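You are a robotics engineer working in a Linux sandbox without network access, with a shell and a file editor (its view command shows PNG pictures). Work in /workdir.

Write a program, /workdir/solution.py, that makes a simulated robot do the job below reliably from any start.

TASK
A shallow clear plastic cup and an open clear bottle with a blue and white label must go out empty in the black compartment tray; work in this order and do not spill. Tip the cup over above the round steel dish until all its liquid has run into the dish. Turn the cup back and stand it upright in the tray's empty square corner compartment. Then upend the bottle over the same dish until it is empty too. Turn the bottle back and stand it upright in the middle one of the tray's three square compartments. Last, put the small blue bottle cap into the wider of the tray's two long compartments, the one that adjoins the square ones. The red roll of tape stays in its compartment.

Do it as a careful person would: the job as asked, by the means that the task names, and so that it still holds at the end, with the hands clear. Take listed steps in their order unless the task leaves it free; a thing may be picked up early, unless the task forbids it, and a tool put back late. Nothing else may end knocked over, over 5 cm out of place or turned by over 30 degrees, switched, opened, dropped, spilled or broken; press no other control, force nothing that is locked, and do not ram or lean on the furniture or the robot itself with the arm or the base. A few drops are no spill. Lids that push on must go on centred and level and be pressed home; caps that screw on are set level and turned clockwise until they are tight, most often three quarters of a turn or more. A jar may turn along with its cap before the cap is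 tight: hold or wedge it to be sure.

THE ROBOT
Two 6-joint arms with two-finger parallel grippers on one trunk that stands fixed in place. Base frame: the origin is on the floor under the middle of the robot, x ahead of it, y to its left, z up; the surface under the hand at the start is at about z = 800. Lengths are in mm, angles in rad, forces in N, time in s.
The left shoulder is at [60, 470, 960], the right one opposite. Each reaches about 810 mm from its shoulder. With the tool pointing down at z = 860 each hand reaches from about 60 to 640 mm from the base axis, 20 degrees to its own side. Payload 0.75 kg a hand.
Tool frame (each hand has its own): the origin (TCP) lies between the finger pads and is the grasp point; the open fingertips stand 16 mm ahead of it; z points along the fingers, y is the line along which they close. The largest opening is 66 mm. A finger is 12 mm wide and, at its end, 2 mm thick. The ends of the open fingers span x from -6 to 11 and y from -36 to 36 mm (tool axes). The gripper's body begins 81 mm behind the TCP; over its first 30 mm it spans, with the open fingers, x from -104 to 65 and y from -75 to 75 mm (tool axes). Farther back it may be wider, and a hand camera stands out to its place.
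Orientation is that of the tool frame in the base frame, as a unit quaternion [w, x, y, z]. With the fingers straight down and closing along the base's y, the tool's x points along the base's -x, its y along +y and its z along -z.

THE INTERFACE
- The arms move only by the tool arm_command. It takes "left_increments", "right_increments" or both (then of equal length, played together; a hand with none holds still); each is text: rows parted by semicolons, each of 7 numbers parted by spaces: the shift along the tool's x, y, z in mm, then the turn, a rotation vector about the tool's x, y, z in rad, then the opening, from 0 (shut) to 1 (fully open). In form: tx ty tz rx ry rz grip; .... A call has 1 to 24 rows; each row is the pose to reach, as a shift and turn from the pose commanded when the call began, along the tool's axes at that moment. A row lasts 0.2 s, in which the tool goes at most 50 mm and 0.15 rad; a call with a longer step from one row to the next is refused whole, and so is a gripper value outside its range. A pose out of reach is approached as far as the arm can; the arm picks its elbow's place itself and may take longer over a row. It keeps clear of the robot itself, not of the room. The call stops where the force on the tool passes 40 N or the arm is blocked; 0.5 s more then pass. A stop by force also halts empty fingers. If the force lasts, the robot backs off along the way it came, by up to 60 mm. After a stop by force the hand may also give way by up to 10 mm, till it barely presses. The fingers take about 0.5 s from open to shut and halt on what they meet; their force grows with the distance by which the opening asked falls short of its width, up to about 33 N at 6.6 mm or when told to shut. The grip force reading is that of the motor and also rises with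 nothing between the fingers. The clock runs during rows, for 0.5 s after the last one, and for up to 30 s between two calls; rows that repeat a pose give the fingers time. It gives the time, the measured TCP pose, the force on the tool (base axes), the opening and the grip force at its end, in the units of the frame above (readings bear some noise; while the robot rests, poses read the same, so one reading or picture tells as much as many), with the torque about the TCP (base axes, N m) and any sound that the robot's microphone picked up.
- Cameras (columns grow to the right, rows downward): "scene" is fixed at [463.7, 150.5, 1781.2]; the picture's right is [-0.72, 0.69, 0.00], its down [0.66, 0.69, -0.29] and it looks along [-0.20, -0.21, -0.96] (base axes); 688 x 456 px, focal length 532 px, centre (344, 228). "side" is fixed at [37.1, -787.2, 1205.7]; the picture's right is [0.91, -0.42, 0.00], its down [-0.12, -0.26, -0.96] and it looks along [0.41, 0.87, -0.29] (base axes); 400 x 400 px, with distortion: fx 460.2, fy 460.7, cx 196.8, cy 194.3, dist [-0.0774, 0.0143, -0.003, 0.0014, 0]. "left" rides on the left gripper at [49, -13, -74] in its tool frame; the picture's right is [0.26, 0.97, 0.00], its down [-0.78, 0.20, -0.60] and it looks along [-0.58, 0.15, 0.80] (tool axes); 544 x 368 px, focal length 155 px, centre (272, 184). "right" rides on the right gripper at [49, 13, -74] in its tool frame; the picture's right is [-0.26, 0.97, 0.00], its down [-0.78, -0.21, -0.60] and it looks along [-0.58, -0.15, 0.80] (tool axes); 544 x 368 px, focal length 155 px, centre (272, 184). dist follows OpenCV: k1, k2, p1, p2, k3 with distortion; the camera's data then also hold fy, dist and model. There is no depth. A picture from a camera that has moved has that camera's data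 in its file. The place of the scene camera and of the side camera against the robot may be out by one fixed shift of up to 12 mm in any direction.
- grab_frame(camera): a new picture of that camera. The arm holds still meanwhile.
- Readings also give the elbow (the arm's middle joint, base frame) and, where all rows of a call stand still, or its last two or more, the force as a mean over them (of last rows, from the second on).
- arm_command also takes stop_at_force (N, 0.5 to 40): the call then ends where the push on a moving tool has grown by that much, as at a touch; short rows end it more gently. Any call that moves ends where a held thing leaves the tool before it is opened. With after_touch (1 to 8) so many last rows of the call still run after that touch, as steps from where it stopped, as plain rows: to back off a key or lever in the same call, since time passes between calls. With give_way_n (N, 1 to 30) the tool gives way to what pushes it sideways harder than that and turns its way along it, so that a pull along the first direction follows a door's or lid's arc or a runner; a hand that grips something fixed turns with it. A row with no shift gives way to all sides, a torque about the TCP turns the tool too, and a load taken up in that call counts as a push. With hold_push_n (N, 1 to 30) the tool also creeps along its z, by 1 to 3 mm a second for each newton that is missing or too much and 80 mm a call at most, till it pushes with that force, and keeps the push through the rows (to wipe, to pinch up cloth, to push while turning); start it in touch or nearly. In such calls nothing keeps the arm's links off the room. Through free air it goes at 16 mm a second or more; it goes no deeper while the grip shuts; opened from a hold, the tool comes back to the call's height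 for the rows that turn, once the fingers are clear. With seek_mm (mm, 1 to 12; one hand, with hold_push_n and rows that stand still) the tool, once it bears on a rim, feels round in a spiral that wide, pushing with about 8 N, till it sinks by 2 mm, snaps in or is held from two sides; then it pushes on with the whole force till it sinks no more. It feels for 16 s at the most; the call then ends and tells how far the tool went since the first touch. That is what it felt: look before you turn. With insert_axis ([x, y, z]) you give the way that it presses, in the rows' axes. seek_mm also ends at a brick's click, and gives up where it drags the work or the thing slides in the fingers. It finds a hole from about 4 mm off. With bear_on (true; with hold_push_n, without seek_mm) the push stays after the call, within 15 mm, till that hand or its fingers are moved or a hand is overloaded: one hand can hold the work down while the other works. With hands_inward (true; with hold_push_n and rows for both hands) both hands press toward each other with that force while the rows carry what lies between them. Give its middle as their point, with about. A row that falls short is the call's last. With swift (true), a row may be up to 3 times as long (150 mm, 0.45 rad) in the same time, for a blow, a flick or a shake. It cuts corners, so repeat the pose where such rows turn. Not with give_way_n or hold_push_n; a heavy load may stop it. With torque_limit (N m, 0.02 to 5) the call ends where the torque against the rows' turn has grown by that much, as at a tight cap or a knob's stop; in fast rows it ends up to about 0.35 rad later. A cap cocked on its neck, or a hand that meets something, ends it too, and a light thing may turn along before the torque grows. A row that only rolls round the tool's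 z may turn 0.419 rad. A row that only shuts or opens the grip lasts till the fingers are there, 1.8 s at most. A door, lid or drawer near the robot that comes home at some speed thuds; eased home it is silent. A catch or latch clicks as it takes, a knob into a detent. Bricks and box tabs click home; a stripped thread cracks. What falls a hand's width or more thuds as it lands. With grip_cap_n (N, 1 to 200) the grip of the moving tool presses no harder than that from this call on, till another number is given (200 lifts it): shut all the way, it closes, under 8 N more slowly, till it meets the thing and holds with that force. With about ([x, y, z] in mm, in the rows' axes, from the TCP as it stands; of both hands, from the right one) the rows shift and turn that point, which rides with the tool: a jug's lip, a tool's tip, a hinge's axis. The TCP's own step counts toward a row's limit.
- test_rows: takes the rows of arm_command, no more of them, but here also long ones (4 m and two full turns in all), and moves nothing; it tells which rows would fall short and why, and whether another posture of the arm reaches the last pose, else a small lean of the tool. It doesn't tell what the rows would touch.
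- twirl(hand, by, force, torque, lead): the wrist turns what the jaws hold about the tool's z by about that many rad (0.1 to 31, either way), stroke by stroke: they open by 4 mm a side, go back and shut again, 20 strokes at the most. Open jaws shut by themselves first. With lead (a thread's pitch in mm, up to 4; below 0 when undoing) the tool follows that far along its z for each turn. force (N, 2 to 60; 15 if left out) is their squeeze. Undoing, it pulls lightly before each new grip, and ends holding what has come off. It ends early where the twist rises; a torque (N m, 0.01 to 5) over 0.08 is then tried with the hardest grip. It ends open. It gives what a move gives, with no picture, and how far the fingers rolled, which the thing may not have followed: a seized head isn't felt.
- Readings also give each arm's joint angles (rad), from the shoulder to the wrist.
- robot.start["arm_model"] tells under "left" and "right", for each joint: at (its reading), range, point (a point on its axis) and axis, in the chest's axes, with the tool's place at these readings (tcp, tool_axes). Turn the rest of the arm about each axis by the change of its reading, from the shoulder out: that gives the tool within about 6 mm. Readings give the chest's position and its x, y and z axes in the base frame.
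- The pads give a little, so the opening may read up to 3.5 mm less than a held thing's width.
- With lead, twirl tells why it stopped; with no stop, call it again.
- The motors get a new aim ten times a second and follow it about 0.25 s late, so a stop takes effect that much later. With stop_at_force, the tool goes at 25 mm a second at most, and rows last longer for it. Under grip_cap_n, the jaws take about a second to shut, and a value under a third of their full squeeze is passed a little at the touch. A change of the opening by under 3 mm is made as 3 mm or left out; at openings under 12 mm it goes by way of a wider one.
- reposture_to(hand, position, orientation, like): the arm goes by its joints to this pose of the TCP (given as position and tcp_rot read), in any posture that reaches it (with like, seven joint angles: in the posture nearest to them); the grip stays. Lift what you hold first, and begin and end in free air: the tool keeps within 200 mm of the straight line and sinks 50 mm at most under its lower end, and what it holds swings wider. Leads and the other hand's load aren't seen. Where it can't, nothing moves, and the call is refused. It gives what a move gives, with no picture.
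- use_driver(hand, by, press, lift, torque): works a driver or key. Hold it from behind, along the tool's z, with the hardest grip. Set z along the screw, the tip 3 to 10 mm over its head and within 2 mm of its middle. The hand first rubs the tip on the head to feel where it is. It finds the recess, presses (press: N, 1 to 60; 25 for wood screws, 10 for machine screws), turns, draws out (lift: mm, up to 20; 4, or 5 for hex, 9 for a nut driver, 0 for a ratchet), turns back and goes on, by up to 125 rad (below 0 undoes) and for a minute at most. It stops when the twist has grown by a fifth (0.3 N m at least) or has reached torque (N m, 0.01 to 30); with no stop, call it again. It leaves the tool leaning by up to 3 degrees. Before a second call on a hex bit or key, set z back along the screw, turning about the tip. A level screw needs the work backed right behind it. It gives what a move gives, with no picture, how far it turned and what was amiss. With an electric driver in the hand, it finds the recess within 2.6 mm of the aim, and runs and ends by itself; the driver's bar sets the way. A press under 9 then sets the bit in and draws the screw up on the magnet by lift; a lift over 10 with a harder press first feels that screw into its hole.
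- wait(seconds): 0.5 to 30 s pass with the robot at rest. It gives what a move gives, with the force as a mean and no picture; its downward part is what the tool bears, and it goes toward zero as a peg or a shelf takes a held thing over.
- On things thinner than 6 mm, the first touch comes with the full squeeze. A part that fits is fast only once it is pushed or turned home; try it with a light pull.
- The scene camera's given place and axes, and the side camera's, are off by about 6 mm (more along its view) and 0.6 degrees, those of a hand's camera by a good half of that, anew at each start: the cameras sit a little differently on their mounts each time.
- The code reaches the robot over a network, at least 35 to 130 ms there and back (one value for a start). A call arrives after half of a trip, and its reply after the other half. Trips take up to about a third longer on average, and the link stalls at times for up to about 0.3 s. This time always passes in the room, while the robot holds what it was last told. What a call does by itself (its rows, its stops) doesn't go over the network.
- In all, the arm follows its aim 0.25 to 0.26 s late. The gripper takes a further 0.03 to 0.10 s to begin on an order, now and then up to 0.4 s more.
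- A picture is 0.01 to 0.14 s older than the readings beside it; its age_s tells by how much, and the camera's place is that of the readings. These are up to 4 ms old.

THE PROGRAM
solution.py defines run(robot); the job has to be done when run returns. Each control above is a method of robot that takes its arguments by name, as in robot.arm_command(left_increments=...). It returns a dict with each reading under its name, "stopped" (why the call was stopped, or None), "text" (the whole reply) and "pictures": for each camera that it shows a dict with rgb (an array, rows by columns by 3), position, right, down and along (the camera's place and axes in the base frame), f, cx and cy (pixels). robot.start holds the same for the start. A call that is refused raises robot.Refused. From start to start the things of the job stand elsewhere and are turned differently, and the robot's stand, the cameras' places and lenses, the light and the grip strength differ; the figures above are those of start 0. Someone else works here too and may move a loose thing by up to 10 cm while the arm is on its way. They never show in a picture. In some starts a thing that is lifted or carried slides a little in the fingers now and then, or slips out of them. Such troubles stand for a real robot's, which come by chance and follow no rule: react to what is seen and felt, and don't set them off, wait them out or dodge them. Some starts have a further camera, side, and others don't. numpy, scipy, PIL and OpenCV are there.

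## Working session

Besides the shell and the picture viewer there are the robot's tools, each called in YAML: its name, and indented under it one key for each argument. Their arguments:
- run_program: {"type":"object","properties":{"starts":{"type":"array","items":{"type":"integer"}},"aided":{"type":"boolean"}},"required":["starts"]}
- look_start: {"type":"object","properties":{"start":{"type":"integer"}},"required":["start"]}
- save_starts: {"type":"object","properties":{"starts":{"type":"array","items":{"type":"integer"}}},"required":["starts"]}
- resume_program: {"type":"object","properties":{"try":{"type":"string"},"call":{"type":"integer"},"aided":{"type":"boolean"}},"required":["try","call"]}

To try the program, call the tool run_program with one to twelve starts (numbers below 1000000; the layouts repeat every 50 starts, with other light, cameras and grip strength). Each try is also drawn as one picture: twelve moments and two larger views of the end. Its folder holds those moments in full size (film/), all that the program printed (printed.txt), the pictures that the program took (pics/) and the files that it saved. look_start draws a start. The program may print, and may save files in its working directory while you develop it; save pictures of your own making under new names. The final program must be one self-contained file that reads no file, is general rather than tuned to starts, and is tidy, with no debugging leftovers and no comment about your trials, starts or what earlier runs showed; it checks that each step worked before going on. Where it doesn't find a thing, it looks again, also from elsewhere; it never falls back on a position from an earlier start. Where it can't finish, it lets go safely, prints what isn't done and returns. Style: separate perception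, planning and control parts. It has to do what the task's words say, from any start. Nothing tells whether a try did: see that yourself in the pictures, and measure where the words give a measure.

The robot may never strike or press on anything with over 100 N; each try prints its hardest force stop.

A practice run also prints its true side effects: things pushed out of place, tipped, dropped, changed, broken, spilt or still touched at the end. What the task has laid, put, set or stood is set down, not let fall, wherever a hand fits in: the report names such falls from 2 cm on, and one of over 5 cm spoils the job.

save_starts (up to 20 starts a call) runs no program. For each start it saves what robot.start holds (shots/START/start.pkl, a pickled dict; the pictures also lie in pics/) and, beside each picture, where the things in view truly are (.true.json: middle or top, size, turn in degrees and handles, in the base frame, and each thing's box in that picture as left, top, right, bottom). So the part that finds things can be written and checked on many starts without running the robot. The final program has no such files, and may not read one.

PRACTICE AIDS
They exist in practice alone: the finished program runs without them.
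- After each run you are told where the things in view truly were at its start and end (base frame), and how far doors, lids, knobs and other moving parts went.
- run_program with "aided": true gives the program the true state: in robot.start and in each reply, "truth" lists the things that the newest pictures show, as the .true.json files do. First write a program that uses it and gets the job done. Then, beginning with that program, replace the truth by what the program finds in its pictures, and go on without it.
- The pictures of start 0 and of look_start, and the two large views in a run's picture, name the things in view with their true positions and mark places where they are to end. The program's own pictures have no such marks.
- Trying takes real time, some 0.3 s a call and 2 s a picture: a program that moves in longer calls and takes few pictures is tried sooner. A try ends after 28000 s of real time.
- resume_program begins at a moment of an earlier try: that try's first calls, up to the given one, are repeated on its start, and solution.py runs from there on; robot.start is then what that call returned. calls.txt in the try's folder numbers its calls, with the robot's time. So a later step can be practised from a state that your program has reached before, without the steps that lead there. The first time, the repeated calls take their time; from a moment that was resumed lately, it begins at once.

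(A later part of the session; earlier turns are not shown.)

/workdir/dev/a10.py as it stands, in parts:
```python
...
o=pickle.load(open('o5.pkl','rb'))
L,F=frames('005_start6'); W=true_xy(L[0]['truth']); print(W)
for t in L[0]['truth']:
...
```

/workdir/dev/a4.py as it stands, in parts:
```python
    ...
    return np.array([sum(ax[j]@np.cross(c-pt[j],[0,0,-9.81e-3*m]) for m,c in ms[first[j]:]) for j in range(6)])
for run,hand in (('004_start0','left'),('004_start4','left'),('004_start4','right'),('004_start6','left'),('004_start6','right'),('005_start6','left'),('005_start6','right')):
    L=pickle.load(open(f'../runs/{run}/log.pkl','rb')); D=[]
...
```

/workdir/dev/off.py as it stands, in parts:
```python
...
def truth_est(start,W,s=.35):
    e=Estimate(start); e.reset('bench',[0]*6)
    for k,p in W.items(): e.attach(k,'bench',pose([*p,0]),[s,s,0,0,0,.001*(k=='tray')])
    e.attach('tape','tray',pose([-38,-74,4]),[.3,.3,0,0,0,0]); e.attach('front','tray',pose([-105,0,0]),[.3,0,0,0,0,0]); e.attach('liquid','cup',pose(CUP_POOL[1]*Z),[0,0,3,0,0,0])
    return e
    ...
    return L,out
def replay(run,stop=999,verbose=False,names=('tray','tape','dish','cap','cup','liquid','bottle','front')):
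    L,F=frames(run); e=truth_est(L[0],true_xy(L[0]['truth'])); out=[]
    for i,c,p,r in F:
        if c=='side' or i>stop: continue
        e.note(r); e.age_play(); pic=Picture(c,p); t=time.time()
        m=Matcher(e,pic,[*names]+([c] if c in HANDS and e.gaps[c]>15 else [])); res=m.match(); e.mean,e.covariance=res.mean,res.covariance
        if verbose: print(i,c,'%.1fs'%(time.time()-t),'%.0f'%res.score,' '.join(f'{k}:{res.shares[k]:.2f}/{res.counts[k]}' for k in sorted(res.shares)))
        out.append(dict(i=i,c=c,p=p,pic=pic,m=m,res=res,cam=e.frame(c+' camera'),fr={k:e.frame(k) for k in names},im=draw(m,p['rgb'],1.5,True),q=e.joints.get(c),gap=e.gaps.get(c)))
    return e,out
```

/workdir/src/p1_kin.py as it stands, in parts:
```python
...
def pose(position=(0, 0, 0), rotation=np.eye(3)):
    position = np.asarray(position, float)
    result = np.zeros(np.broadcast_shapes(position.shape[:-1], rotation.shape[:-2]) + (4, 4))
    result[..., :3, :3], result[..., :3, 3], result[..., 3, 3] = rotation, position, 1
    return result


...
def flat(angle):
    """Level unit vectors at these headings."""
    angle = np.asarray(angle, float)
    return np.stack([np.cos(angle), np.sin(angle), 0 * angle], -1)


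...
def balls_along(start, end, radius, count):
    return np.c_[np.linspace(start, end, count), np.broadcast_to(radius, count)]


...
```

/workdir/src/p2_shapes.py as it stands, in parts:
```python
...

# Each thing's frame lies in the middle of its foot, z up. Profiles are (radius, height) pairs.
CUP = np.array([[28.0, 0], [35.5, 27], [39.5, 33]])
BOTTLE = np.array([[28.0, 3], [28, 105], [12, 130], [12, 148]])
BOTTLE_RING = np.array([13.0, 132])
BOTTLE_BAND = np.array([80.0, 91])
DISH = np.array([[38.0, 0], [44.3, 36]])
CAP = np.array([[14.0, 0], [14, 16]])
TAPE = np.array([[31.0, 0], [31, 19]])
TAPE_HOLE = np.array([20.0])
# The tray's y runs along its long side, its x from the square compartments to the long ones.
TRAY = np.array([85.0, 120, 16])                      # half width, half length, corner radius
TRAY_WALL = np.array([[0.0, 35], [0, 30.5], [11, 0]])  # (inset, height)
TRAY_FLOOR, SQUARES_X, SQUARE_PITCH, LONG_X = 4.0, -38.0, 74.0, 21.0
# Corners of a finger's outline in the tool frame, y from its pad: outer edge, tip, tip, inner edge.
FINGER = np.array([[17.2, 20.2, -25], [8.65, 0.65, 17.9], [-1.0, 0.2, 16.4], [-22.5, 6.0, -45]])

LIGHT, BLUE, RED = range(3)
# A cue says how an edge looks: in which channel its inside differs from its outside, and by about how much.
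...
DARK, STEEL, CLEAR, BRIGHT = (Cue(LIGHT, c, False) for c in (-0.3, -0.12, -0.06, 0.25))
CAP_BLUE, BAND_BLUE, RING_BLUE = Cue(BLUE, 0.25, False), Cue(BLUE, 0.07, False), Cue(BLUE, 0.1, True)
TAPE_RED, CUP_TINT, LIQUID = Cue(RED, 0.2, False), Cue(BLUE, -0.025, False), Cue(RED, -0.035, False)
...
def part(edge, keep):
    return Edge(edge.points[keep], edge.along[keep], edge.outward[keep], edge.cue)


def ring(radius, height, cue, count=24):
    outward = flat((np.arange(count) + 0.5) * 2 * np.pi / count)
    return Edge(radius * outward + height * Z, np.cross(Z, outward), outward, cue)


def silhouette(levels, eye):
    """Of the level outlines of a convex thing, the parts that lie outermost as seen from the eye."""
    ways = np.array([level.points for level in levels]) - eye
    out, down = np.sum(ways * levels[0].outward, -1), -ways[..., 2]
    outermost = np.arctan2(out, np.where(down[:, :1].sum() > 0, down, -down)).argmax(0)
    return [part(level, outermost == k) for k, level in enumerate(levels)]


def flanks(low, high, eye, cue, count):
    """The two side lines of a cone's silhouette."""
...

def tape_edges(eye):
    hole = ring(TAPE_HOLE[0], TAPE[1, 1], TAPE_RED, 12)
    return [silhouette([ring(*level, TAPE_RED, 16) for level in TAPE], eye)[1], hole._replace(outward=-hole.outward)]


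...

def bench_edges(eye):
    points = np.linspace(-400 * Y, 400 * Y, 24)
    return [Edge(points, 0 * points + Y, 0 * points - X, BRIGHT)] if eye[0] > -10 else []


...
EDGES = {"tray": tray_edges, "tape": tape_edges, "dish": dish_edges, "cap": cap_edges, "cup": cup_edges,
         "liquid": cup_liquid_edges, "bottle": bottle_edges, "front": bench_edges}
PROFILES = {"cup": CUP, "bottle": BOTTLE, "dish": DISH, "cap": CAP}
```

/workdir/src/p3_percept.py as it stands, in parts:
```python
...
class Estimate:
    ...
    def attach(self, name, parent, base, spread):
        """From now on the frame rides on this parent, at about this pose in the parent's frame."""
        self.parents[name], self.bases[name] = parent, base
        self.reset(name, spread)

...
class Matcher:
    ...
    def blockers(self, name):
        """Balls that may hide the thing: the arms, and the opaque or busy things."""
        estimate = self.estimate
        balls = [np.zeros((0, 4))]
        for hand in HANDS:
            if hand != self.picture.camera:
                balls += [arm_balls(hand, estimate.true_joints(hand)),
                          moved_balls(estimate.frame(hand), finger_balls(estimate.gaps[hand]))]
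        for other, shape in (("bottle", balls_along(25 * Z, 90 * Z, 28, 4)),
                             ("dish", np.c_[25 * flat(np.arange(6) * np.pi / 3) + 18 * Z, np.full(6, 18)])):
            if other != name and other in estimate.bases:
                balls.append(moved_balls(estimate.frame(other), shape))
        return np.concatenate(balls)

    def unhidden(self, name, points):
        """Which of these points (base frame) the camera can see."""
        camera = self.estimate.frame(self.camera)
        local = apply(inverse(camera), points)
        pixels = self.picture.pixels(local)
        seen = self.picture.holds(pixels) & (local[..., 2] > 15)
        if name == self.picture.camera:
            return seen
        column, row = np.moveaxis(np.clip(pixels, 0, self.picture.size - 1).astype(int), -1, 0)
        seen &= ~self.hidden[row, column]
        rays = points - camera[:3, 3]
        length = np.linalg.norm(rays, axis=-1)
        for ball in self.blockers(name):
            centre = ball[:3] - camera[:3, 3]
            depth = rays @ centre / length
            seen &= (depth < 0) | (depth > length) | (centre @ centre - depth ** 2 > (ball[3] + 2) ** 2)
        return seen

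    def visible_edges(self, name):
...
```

View /workdir/dev/m1.png

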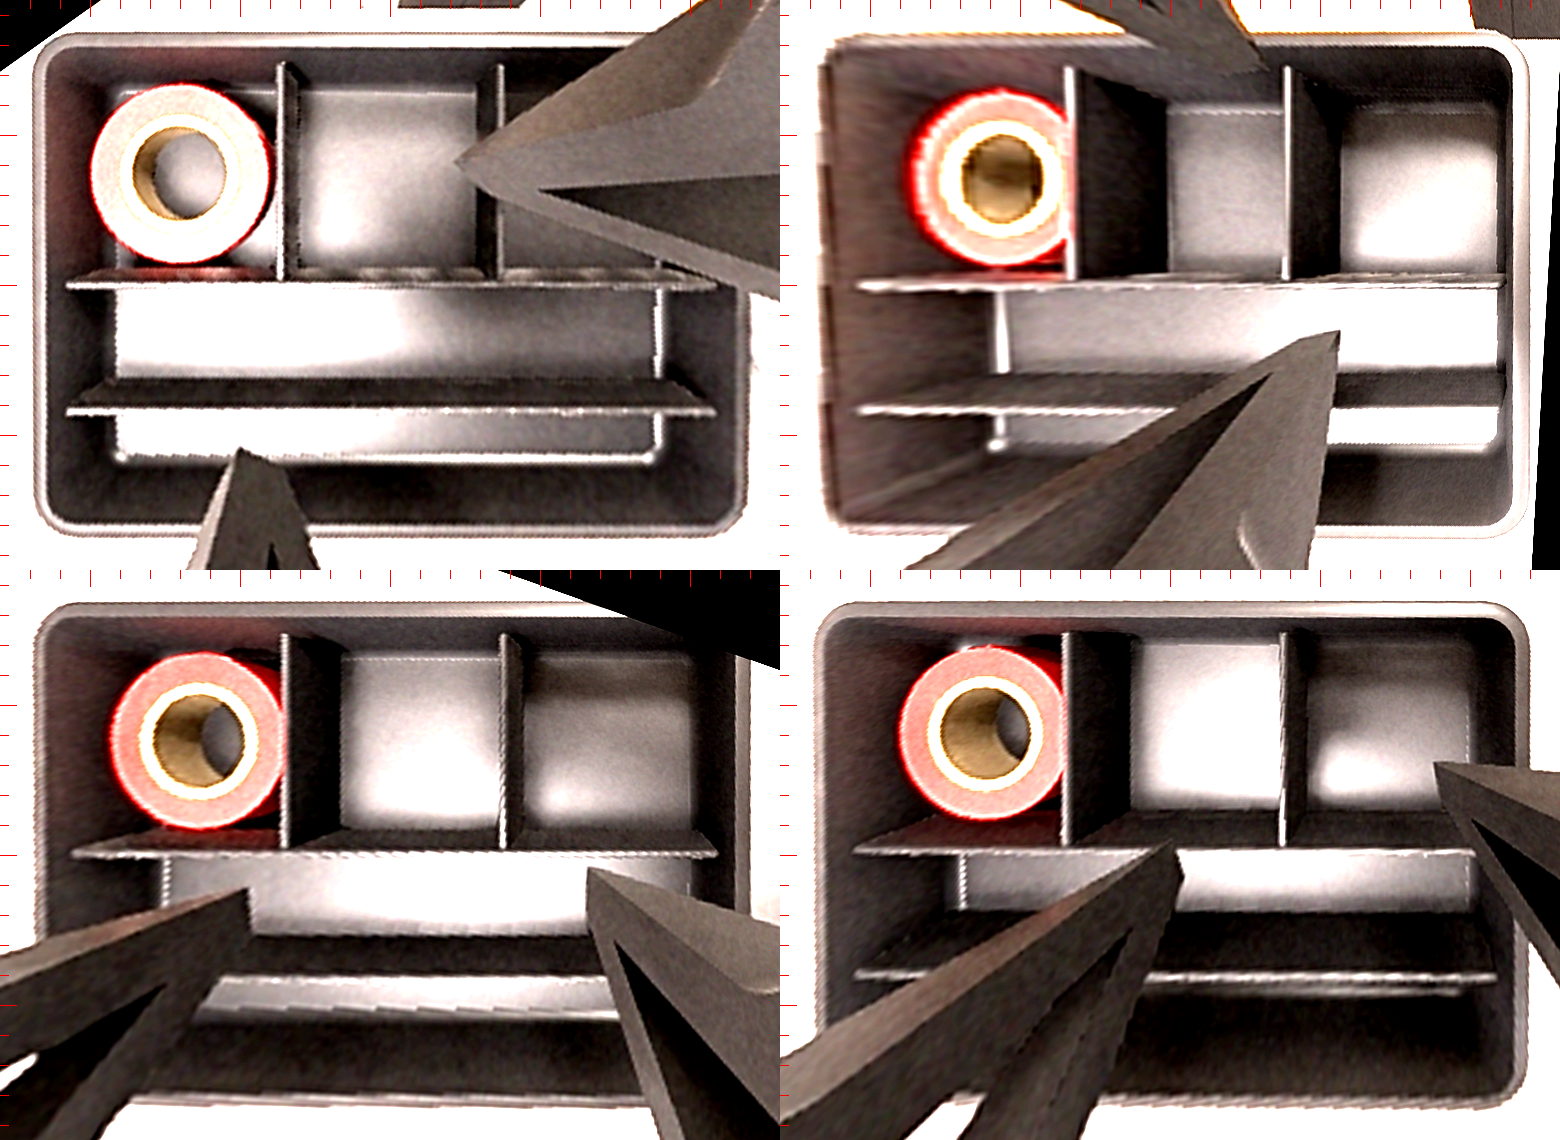

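```bash
cd /workdir; python - <<'E'
s=open('src/p2_shapes.py').read()
a=s.index('# Each thing\'s frame'); b=s.index('# Corners of a finger')
s=s[:a]+'''# Each thing's frame lies in the middle of its foot, z up. Profiles are (radius, height) pairs.
CUP = np.array([[28.5, 0], [35.0, 26], [39.2, 33]])
CUP_POOL = np.array([30.5, 11])
BOTTLE = np.array([[27.7, 3], [27.7, 97], [11.3, 129], [10.5, 148]])
BOTTLE_RING = np.array([12.3, 130.5])
BOTTLE_BAND = np.array([78.0, 91])
BOTTLE_POOL = np.array([26.5, 17])
DISH = np.array([[37.5, 0], [44.3, 36]])
DISH_FLOOR = np.array([35.0, 2])
CAP = np.array([[13.7, 0], [13.7, 16]])
TAPE = np.array([[31.5, 0], [31.5, 19]])
TAPE_HOLE = np.array([20.0])
# The tray's y runs along its long side, its x from the square compartments to the long ones.
TRAY = np.array([84.3, 119.4, 16])                      # half width, half length, corner radius
TRAY_WALL = np.array([[0.0, 35], [0, 30.2], [11, 0]])   # (inset, height)
TRAY_FLOOR, SQUARES_X, SQUARE_PITCH, LONG_X = 4.0, -38.0, 74.0, 21.0
'''+s[b:]
a=s.index('def tape_edges'); b=s.index('def bench_edges')
s=s[:a]+'''def crossing(edge, eye, height):
    """Where the lines of sight to an edge pass this height."""
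    shares = (height - edge.points[:, 2:]) / np.maximum(eye[2] - edge.points[:, 2:], 1e-3)
    return (edge.points + shares * (eye - edge.points))[:, :2]


def tape_edges(eye):
    hole = ring(TAPE_HOLE[0], TAPE[1, 1], TAPE_RED, 12)
    edges = [silhouette([ring(*level, TAPE_RED, 16) for level in TAPE], eye)[1], hole._replace(outward=-hole.outward)]
    return [part(edge, np.abs(crossing(edge, eye, 30)).max(1) < 35) for edge in edges]


def dish_edges(eye):
    rim, floor = ring(*DISH[1], STEEL, 32), ring(*DISH_FLOOR, BRIGHT, 24)
    rim = silhouette([ring(*DISH[0], STEEL, 32), rim], eye)[1]
    return [rim, part(floor, np.linalg.norm(crossing(floor, eye, DISH[1, 1]), axis=1) < DISH[1, 0] - 4)]


def cap_edges(eye):
    return silhouette([ring(*CAP[0], DARK, 16), ring(*CAP[1], CAP_BLUE, 16)], eye)


def cup_edges(eye):
    return (silhouette([ring(*level, CUP_TINT, 48) for level in CUP[::2]], eye)
            + flanks(CUP[0], CUP[1], eye, CUP_TINT, 4))


def pool_edges(radius):
    return lambda eye: [ring(radius[0], 0, LIQUID, 32)] if eye[2] > 0.2 * np.hypot(eye[0], eye[1]) else []


def bottle_edges(eye):
    low, high = (ring(BOTTLE[0, 0], z, BAND_BLUE, 24) for z in BOTTLE_BAND)
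    edges = [ring(*BOTTLE_RING, RING_BLUE, 24), *flanks(BOTTLE[0], BOTTLE[1], eye, CLEAR, 10)]
    if abs(eye[2] - BOTTLE_BAND[0]) < 2 * np.hypot(eye[0], eye[1]):
        edges += [low._replace(outward=0 * low.points - Z), high._replace(outward=0 * low.points + Z)]
    return edges


'''+s[b:]
s=s.replace('''"liquid": cup_liquid_edges, "bottle": bottle_edges, "front": bench_edges}''','''"bottle": bottle_edges, "cup pool": pool_edges(CUP_POOL), "bottle pool": pool_edges(BOTTLE_POOL),
         "front": bench_edges}''')
open('src/p2_shapes.py','w').write(s)
s=open('src/p3_percept.py').read()
s=s.replace('''        for other, shape in (("bottle", balls_along(25 * Z, 90 * Z, 28, 4)),
                             ("dish", np.c_[25 * flat(np.arange(6) * np.pi / 3) + 18 * Z, np.full(6, 18)])):
            if other != name and other in estimate.bases:
''','''        for other, shape in SCREENS.items():
            if other not in (name, estimate.parents[name]) and other in estimate.bases:
''')
s=s.replace('''        length = np.linalg.norm(rays, axis=-1)
        for ball in self.blockers(name):
            centre = ball[:3] - camera[:3, 3]
            depth = rays @ centre / length
            seen &= (depth < 0) | (depth > length) | (centre @ centre - depth ** 2 > (ball[3] + 2) ** 2)
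        return seen
''','''        length = np.linalg.norm(rays, axis=-1, keepdims=True)
        balls = self.blockers(name)
        centres = balls[:, :3] - camera[:3, 3]
        depth = rays @ centres.T / length
        hidden = (depth > 0) & (depth < length) & (np.sum(centres ** 2, -1) - depth ** 2 < (balls[:, 3] + 2) ** 2)
        return seen & ~hidden.any(-1)
''')
open('src/p3_percept.py','w').write(s)
s=open('src/p2_shapes.py').read()
s+='''# What hides things behind it, as balls.
SCREENS = {"bottle": balls_along(50 * Z, 70 * Z, 27, 2),
           "dish": np.c_[26 * flat(np.arange(8) * np.pi / 4) + 20 * Z, np.full(8, 16)],
           "tray": np.array([[x, y, 17, 18] for x in np.linspace(-66, 66, 6) for y in np.linspace(-101, 101, 9)])}
'''
open('src/p2_shapes.py','w').write(s)
s=open('dev/off.py').read()
s=s.replace("e.attach('liquid','cup',pose(CUP_POOL[1]*Z),[0,0,3,0,0,0])","e.attach('cup pool','cup',pose(CUP_POOL[1]*Z),[0,0,3,0,0,0]); e.attach('bottle pool','bottle',pose(BOTTLE_POOL[1]*Z),[0,0,4,0,0,0])")
s=s.replace("'cup','liquid','bottle','front')","'cup','cup pool','bottle','bottle pool','front')").replace("e.attach('front','tray',pose([-105,0,0]),[.3,0,0,0,0,0])","e.attach('front','bench',pose([W['tray'][0]-105,0,0]),[1,0,0,0,0,0])")
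open('dev/off.py','w').write(s)
E
cd dev; cat > a13.py <<'E'
from off import *
for run in ('005_start6','004_start0','004_start4','004_start6'):
    print(run)
    e,o=replay(run,verbose=True)
    for h in HANDS: print(np.degrees(e.mean[e.slots[h]]),e.mean[e.slots[h+' camera']])
E
python a13.py | cut -c1-170
```

```text
005_start6
3 scene 0.8s 225 bottle:0.50/44 bottle pool:0.53/32 cap:1.00/16 cup:0.52/56 cup pool:0.94/32 dish:0.94/35 tape:1.00/20 tray:1.00/62
6 left 0.4s 86 cup:0.89/37 cup pool:1.00/24 left:1.00/36
8 left 0.1s 88 cup:0.89/35 cup pool:1.00/23 left:0.97/36
10 left 0.1s 79 cup:0.87/31 cup pool:0.95/19 left:0.94/36
12 left 0.1s 31 cup:0.82/22 cup pool:1.00/13
17 right 0.4s 43 right:1.00/36 tape:0.50/2 tray:1.00/7
19 right 0.4s 42 right:1.00/36 tape:0.50/2 tray:0.89/9
21 right 0.3s 44 right:1.00/36 tape:0.50/2 tray:0.57/14
23 right 0.1s 9 tape:0.50/2 tray:0.60/15
27 right 0.5s 78 cap:0.88/16 dish:0.62/8 front:0.83/6 right:0.42/36 tape:1.00/23 tray:1.00/42
29 right 0.5s 82 dish:0.22/9 front:1.00/9 right:0.53/36 tape:1.00/22 tray:1.00/38
31 right 0.1s 105 bottle:0.47/66 bottle pool:0.44/32 cup:1.00/5 cup pool:0.00/5 dish:0.35/23 front:0.81/16 right:0.22/36 tape:1.00/7 tray:1.00/27
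34 right 0.4s 70 front:0.44/9 right:0.53/36 tape:0.84/19 tray:0.95/44
36 right 0.5s 89 front:1.00/12 right:0.50/36 tape:1.00/21 tray:1.00/44
38 right 0.1s 98 bottle:0.25/4 bottle pool:0.05/20 cap:1.00/9 dish:0.42/24 front:0.25/4 right:0.42/36 tape:1.00/22 tray:0.98/42
40 right 0.6s 70 bottle:0.50/26 bottle pool:0.22/9 cap:0.77/13 dish:0.33/15 front:0.50/4 right:0.50/36 tray:1.00/23
42 right 0.8s 146 bottle:0.40/91 bottle pool:0.41/29 cap:0.75/8 cup:0.88/41 dish:0.43/21 front:1.00/4 right:0.92/36 tray:1.00/16
48 right 0.1s 170 bottle:0.45/92 bottle pool:0.44/32 cap:0.94/16 cup:0.97/35 cup pool:0.00/15 dish:0.42/26 front:1.00/10 right:0.78/36 tray:1.00/21
51 right 0.1s 110 bottle:0.50/92 bottle pool:0.11/27 cap:0.94/16 cup:0.00/8 dish:0.38/13 front:1.00/5 right:1.00/36 tray:1.00/2
54 right 0.1s 102 bottle:0.48/92 bottle pool:0.04/27 cap:0.88/16 cup:0.00/8 dish:0.43/14 front:1.00/5 right:0.92/36 tray:1.00/3
61 left 0.5s 93 cup:0.75/56 cup pool:0.78/32 left:0.94/36
63 left 0.1s 67 cup:0.57/56 cup pool:0.25/32 left:0.92/36
65 left 0.1s 94 cup:0.87/45 cup pool:0.84/32 left:0.92/36
68 left 0.8s 111 bottle:0.27/92 bottle pool:0.69/32 cup:0.00/7 dish:0.21/29 front:0.77/13 left:0.75/36 tape:0.75/8 tray:0.77/31
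70 left 0.1s 112 bottle:0.46/92 bottle pool:0.66/32 dish:0.33/9 front:0.80/10 left:0.81/36 tray:1.00/17
72 left 0.1s 104 bottle:0.35/92 bottle pool:0.59/32 dish:0.33/6 front:0.50/12 left:0.89/36 tray:0.94/18
74 left 0.1s 130 bottle:0.27/91 bottle pool:0.92/24 dish:0.11/18 front:0.71/7 left:0.81/36 tape:0.33/6 tray:1.00/51
76 left 0.8s 110 bottle:0.26/92 bottle pool:0.72/32 cup:0.22/9 cup pool:0.00/3 dish:0.14/29 front:1.00/11 left:0.75/36 tape:1.00/4 tray:0.89/28
[-0.22 -0.43  0.89  1.48 -2.21 -0.75] [ 3.65  3.19  6.41  0.    0.01 -0.  ]
[ 0.37  0.    0.26 -1.08 -0.79 -1.48] [ 2.47 -1.79  1.04  0.   -0.    0.  ]
004_start0
3 scene 0.8s 261 bottle:0.82/44 bottle pool:0.62/32 cap:1.00/16 cup:0.85/48 cup pool:0.69/32 dish:0.62/53 front:1.00/24 tape:1.00/21 tray:0.90/62
6 left 0.7s 131 bottle:0.70/44 cap:0.56/16 dish:0.65/31 left:0.92/36 tape:0.62/21 tray:0.80/59
8 left 0.8s 171 bottle:0.66/44 bottle pool:0.62/32 cap:0.69/16 dish:0.71/42 front:1.00/13 left:0.75/36 tape:0.40/20 tray:0.81/54
10 left 0.1s 124 bottle:0.85/34 bottle pool:0.69/16 cap:0.62/16 dish:0.54/37 front:1.00/5 left:0.61/36 tray:0.92/37
12 left 0.7s 148 bottle:0.71/28 cap:0.62/16 dish:0.57/30 front:1.00/7 left:1.00/36 tape:0.52/21 tray:0.83/59
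14 left 0.1s 225 bottle:0.48/92 bottle pool:0.09/32 cap:0.56/16 cup:0.40/50 cup pool:0.59/32 dish:0.70/44 left:0.97/36 tape:0.76/21 tray:0.95/62
16 left 0.1s 158 bottle:0.77/44 bottle pool:0.56/32 cap:0.75/16 cup:0.57/23 cup pool:0.58/12 dish:0.59/41 front:1.00/6 left:0.58/36 tray:0.87/31
18 left 0.1s 132 bottle:1.00/13 cap:0.69/16 dish:0.65/40 front:1.00/9 left:0.78/36 tape:0.69/16 tray:0.80/44
20 left 0.1s 133 cap:0.75/16 dish:0.65/34 front:1.00/6 left:0.94/36 tape:0.62/21 tray:0.82/57
22 left 0.1s 75 front:1.00/6 left:0.81/36 tape:0.78/9 tray:0.82/44
24 left 0.9s 175 bottle:0.47/92 bottle pool:0.31/32 cap:0.62/16 dish:0.58/36 left:0.94/36 tape:0.58/19 tray:0.84/62
27 left 0.6s 104 dish:0.38/21 front:1.00/13 left:0.72/36 tape:0.75/20 tray:1.00/45
29 left 0.1s 114 dish:1.00/7 front:1.00/12 left:0.81/36 tape:0.70/20 tray:0.98/55
31 left 0.1s 120 dish:0.95/19 front:1.00/8 left:0.75/36 tape:0.60/20 tray:1.00/58
33 left 0.5s 82 dish:1.00/2 front:0.92/13 left:0.67/36 tape:0.56/16 tray:0.90/42
35 left 0.6s 114 cap:1.00/9 dish:0.69/45 front:0.23/13 left:0.69/36 tape:1.00/18 tray:0.91/33
37 left 0.5s 105 bottle:0.52/29 bottle pool:0.16/32 dish:0.66/56 front:0.18/11 left:0.56/36 tape:0.67/21 tray:0.89/38
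39 left 0.1s 55 bottle:0.38/32 bottle pool:0.12/32 dish:0.50/50 front:0.36/11 left:0.53/36 tape:0.14/21 tray:0.49/35
41 left 0.1s 82 dish:0.70/37 front:0.00/9 left:0.47/36 tape:0.52/21 tray:0.79/39
44 left 0.1s 112 dish:0.78/36 front:1.00/10 left:0.58/36 tape:0.86/21 tray:1.00/38
47 left 0.1s 110 bottle:0.19/68 bottle pool:0.06/32 cap:0.44/16 cup:0.50/26 cup pool:0.19/16 dish:0.55/29 left:0.72/36 tape:0.70/10 tray:0.81/36
49 left 0.1s 101 bottle:0.26/39 bottle pool:0.12/32 cap:1.00/4 dish:0.00/4 left:0.83/36 tape:0.40/15 tray:1.00/48
51 left 0.4s 78 dish:1.00/3 left:0.75/36 tape:0.47/15 tray:0.79/53
54 right 0.3s 49 front:0.00/3 right:0.64/36 tray:0.97/32
56 right 0.6s 111 bottle:0.00/92 bottle pool:0.00/32 cap:0.00/16 cup:0.88/34 cup pool:0.43/21 dish:0.52/31 front:1.00/20 right:0.36/36 tray:0.85/40
59 right 0.1s 146 bottle:0.00/92 bottle pool:0.00/32 cap:0.00/16 cup:1.00/44 cup pool:0.04/23 dish:0.46/28 front:0.60/5 right:0.81/36 tape:0.65/23 tray:0.96/49
61 right 0.3s 90 dish:1.00/2 front:0.33/6 right:0.78/36 tape:0.86/22 tray:1.00/42
63 right 0.1s 81 cap:0.00/1 front:1.00/6 right:0.64/36 tape:0.74/19 tray:0.98/41
65 right 0.6s 122 bottle:0.00/60 bottle pool:0.00/12 cap:0.06/16 cup:0.93/56 cup pool:0.12/32 dish:0.57/7 front:0.00/3 right:0.53/36 tape:1.00/20 tray:0.70/33
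67 right 0.1s 171 bottle:0.00/92 bottle pool:0.00/32 cap:0.19/16 cup:1.00/39 cup pool:0.00/19 dish:0.59/29 front:1.00/24 right:0.75/36 tape:0.59/22 tray:0.93/56
69 right 0.1s 115 bottle:0.00/5 bottle pool:0.00/4 cap:0.00/16 cup:0.96/56 cup pool:0.25/32 dish:0.80/5 front:0.00/4 right:0.58/36 tape:1.00/7 tray:0.75/32
[ 0.62 -0.78  1.19 -0.56 -1.69  8.45] [-1.63  2.29 -2.21 -0.01 -0.   -0.  ]
[ 0.13  0.72 -1.21 -1.36  2.24 -0.72] [ 2.21 -5.23  4.17  0.   -0.   -0.  ]
004_start4
3 scene 0.7s 279 bottle:0.93/44 bottle pool:0.81/32 cap:1.00/16 cup:0.75/48 cup pool:0.62/32 dish:0.85/46 front:1.00/24 tape:1.00/20 tray:1.00/62
6 left 0.9s 208 bottle:0.39/92 bottle pool:0.50/32 cap:0.88/16 cup:0.60/30 cup pool:1.00/17 dish:0.87/31 front:1.00/11 left:0.72/36 tape:0.62/21 tray:0.81/47
9 left 0.7s 145 bottle:0.45/29 bottle pool:0.47/32 cap:1.00/16 dish:0.69/36 front:0.44/18 left:0.47/36 tape:0.53/19 tray:0.73/62
12 left 0.1s 196 bottle:0.53/34 bottle pool:0.48/25 cap:1.00/16 cup:0.52/48 cup pool:0.81/32 dish:0.79/56 front:1.00/11 left:0.81/36 tray:0.86/21
14 left 0.1s 218 bottle:0.31/51 bottle pool:0.44/32 cap:0.94/16 cup:0.62/48 cup pool:0.88/32 dish:0.84/56 front:1.00/15 left:0.94/36 tray:0.95/22
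16 left 0.5s 95 bottle:0.17/52 bottle pool:0.67/6 cap:0.83/12 dish:1.00/5 front:1.00/7 left:0.69/36 tray:0.80/46
18 left 0.5s 102 dish:0.59/29 front:0.18/11 left:0.56/36 tape:0.65/20 tray:1.00/53
20 left 0.1s 203 bottle:0.37/92 bottle pool:0.66/32 cap:1.00/16 cup:0.68/25 cup pool:0.71/17 dish:0.74/38 front:1.00/10 left:0.72/36 tape:1.00/8 tray:0.85/39
22 left 0.1s 180 bottle:0.11/55 cap:0.50/16 cup:0.55/56 cup pool:0.66/32 dish:0.66/41 left:1.00/36 tape:0.55/20 tray:0.82/56
24 left 0.1s 136 bottle:0.51/72 bottle pool:0.74/19 cap:0.88/16 dish:0.91/22 front:1.00/6 left:0.69/36 tray:0.68/31
26 left 0.1s 220 bottle:0.42/92 bottle pool:0.31/32 cap:0.88/16 cup:0.69/48 cup pool:0.69/32 dish:0.79/43 front:1.00/8 left:0.69/36 tray:0.97/39
28 left 0.1s 110 cap:0.86/7 dish:1.00/5 left:0.86/36 tape:0.57/21 tray:0.97/62
30 left 0.4s 119 cap:1.00/5 front:1.00/10 left:0.97/36 tape:0.70/20 tray:1.00/56
32 left 0.1s 94 front:1.00/13 left:0.58/36 tape:0.55/20 tray:0.85/59
34 left 0.6s 149 bottle:0.59/44 bottle pool:0.47/32 cap:0.75/16 dish:0.89/9 front:0.60/10 left:0.75/36 tape:0.56/18 tray:0.94/53
36 left 0.1s 97 front:1.00/10 left:0.78/36 tape:0.65/20 tray:1.00/47
38 left 0.7s 185 bottle:0.34/90 bottle pool:0.62/32 cap:0.69/16 dish:0.89/27 front:0.50/14 left:0.61/36 tape:0.70/20 tray:0.97/60
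41 left 0.1s 187 bottle:0.46/48 bottle pool:0.44/32 cap:0.56/16 dish:0.69/35 front:1.00/9 left:0.92/36 tape:0.71/21 tray:1.00/62
43 left 0.1s 113 cup:0.00/9 cup pool:0.00/5 dish:0.44/9 front:1.00/14 left:0.86/36 tape:0.90/21 tray:1.00/47
46 left 0.4s 109 dish:0.50/12 front:1.00/11 left:0.75/36 tape:0.67/21 tray:1.00/52
48 left 0.1s 121 cap:0.69/16 front:1.00/7 left:0.92/36 tape:0.67/21 tray:1.00/57
50 left 0.1s 149 bottle:0.25/76 bottle pool:0.80/10 cap:1.00/3 dish:0.44/9 left:1.00/36 tape:0.90/21 tray:1.00/62
52 left 0.1s 199 bottle:0.33/92 bottle pool:0.44/32 cap:0.62/16 cup:0.52/56 cup pool:0.69/32 dish:0.66/53 left:0.69/36 tray:0.78/45
55 right 0.6s 156 bottle:0.38/55 bottle pool:0.54/26 cap:0.69/16 dish:0.57/7 front:1.00/13 right:0.97/36 tape:0.36/22 tray:1.00/54
57 right 0.8s 200 bottle:0.45/92 bottle pool:0.53/32 cap:0.88/16 cup:0.91/56 cup pool:0.22/32 dish:0.57/7 front:0.33/3 right:0.67/36 tape:0.41/17 tray:1.00/37
59 right 0.1s 127 bottle:0.52/58 bottle pool:0.21/29 cap:0.81/16 front:1.00/9 right:0.42/36 tape:0.71/21 tray:1.00/43
62 right 0.4s 97 dish:0.73/11 front:1.00/13 right:0.75/36 tape:1.00/15 tray:1.00/37
65 right 0.1s 129 dish:0.47/19 front:1.00/16 right:0.97/36 tape:0.54/24 tray:1.00/58
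67 right 0.1s 176 bottle:0.39/92 bottle pool:0.75/32 cap:0.94/16 front:0.86/7 right:0.64/36 tape:1.00/26 tray:1.00/49
69 right 0.1s 227 bottle:0.48/92 bottle pool:0.50/32 cap:0.81/16 cup:0.96/56 cup pool:0.19/32 dish:0.63/19 front:0.73/11 right:0.53/36 tape:0.76/21 tray:0.96/45
71 right 0.1s 129 dish:0.31/26 front:1.00/21 right:0.81/36 tape:1.00/21 tray:1.00/51
[-0.58 -0.53  0.66  0.52  0.12 -3.37] [-1.83  1.57 -4.78 -0.   -0.   -0.  ]
[-0.59 -0.16 -0.19  1.3   0.45 -3.55] [ 1.24 -1.39 -2.31 -0.   -0.   -0.  ]
004_start6
3 scene 0.6s 225 bottle:0.50/44 bottle pool:0.53/32 cap:1.00/16 cup:0.52/56 cup pool:0.94/32 dish:0.94/35 tape:1.00/20 tray:1.00/62
7 left 0.4s 57 front:1.00/7 left:0.33/36 tape:0.78/9 tray:1.00/35
9 left 0.4s 56 dish:0.48/21 front:1.00/5 left:0.44/36 tray:0.77/47
11 left 0.1s 95 cap:1.00/5 dish:0.71/7 front:0.94/18 left:0.25/36 tape:0.60/20 tray:0.92/61
13 left 0.6s 144 bottle:1.00/18 bottle pool:0.50/14 cap:0.88/16 dish:0.68/40 front:0.64/14 left:0.50/36 tape:0.43/21 tray:0.89/54
15 left 0.1s 130 bottle:1.00/44 bottle pool:0.75/32 cap:0.81/16 dish:0.76/46 front:0.82/11 left:0.06/36 tray:0.79/39
17 left 0.1s 78 dish:0.67/36 front:0.71/7 left:0.39/36 tape:0.56/9 tray:0.77/47
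19 left 0.1s 75 dish:0.40/10 front:0.86/7 left:0.47/36 tape:0.86/21 tray:1.00/48
21 left 0.4s 81 cap:1.00/7 front:1.00/11 left:0.11/36 tape:0.71/21 tray:1.00/51
23 left 0.1s 76 dish:1.00/1 front:0.67/6 left:0.50/36 tape:0.90/21 tray:1.00/44
25 left 0.1s 146 bottle:0.25/76 bottle pool:0.53/32 cap:0.50/16 dish:0.64/33 front:1.00/7 left:0.33/36 tape:1.00/21 tray:1.00/50
28 left 0.1s 115 cap:1.00/2 dish:0.73/26 front:1.00/13 left:0.39/36 tape:0.71/21 tray:1.00/54
30 left 0.1s 83 dish:0.61/28 front:0.50/8 left:0.53/36 tape:0.55/11 tray:0.80/51
32 left 0.1s 141 bottle:0.57/23 bottle pool:0.38/16 cap:0.56/16 dish:0.53/38 front:1.00/9 left:0.53/36 tape:0.85/20 tray:1.00/57
34 left 0.1s 209 bottle:0.43/79 bottle pool:0.31/32 cap:1.00/4 cup:0.77/35 cup pool:0.59/22 dish:0.73/41 front:1.00/20 left:0.44/36 tape:0.95/21 tray:0.98/49
37 left 0.5s 94 cap:0.92/13 dish:0.60/5 front:1.00/10 left:0.17/36 tape:0.76/21 tray:1.00/52
39 left 0.1s 143 bottle:0.79/34 bottle pool:0.58/26 cap:0.88/16 dish:0.54/41 front:1.00/5 left:0.56/36 tape:0.50/12 tray:0.84/43
41 left 0.1s 131 bottle:0.42/62 bottle pool:0.29/7 cap:0.00/7 dish:0.36/33 front:1.00/13 left:0.50/36 tape:0.53/19 tray:0.95/62
43 left 0.1s 94 cap:0.57/7 dish:0.82/17 left:0.47/36 tape:1.00/17 tray:0.98/49
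46 left 0.1s 184 bottle:0.93/44 bottle pool:0.62/32 cap:0.75/16 cup:0.63/35 cup pool:0.42/24 dish:0.76/49 front:0.71/7 left:0.06/36 tape:0.88/8 tray:0.86/44
49 left 0.1s 91 bottle:0.00/12 front:1.00/16 left:0.36/36 tape:0.76/21 tray:1.00/52
51 left 0.1s 102 bottle:0.00/7 cap:0.73/11 dish:1.00/9 left:0.39/36 tape:1.00/21 tray:1.00/56
54 left 0.1s 100 dish:0.80/5 front:1.00/18 left:0.11/36 tape:0.90/21 tray:1.00/59
58 right 0.4s 87 front:0.50/8 right:0.67/36 tape:0.95/21 tray:1.00/41
60 right 0.1s 210 bottle:0.48/92 bottle pool:0.31/29 cap:0.81/16 cup:1.00/37 cup pool:0.16/19 dish:0.30/23 front:0.90/10 right:0.94/36 tape:0.36/22 tray:1.00/51
63 right 0.5s 103 dish:0.90/10 front:1.00/14 right:0.36/36 tape:1.00/21 tray:1.00/48
65 right 0.4s 72 front:0.00/2 right:0.61/36 tape:0.87/23 tray:1.00/32
67 right 0.4s 72 front:0.75/8 right:0.69/36 tape:0.46/13 tray:1.00/39
69 right 0.1s 133 bottle:0.77/26 bottle pool:0.29/14 cap:0.56/16 dish:0.43/23 right:0.67/36 tape:0.90/21 tray:1.00/49
71 right 0.1s 222 bottle:0.41/92 bottle pool:0.25/32 cap:0.88/16 cup:1.00/39 cup pool:0.38/24 dish:0.45/29 right:0.78/36 tape:1.00/22 tray:0.98/56
73 right 0.1s 73 front:0.00/7 right:0.53/36 tape:0.95/22 tray:0.97/36
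[ 0.02 -0.07  0.35  1.42 -1.79  0.31] [ 2.78  3.31  0.48 -0.    0.    0.01]
[ 0.5   0.12  0.07 -1.33 -0.43 -1.43] [ 2.4  -1.83  0.72  0.   -0.    0.  ]
```

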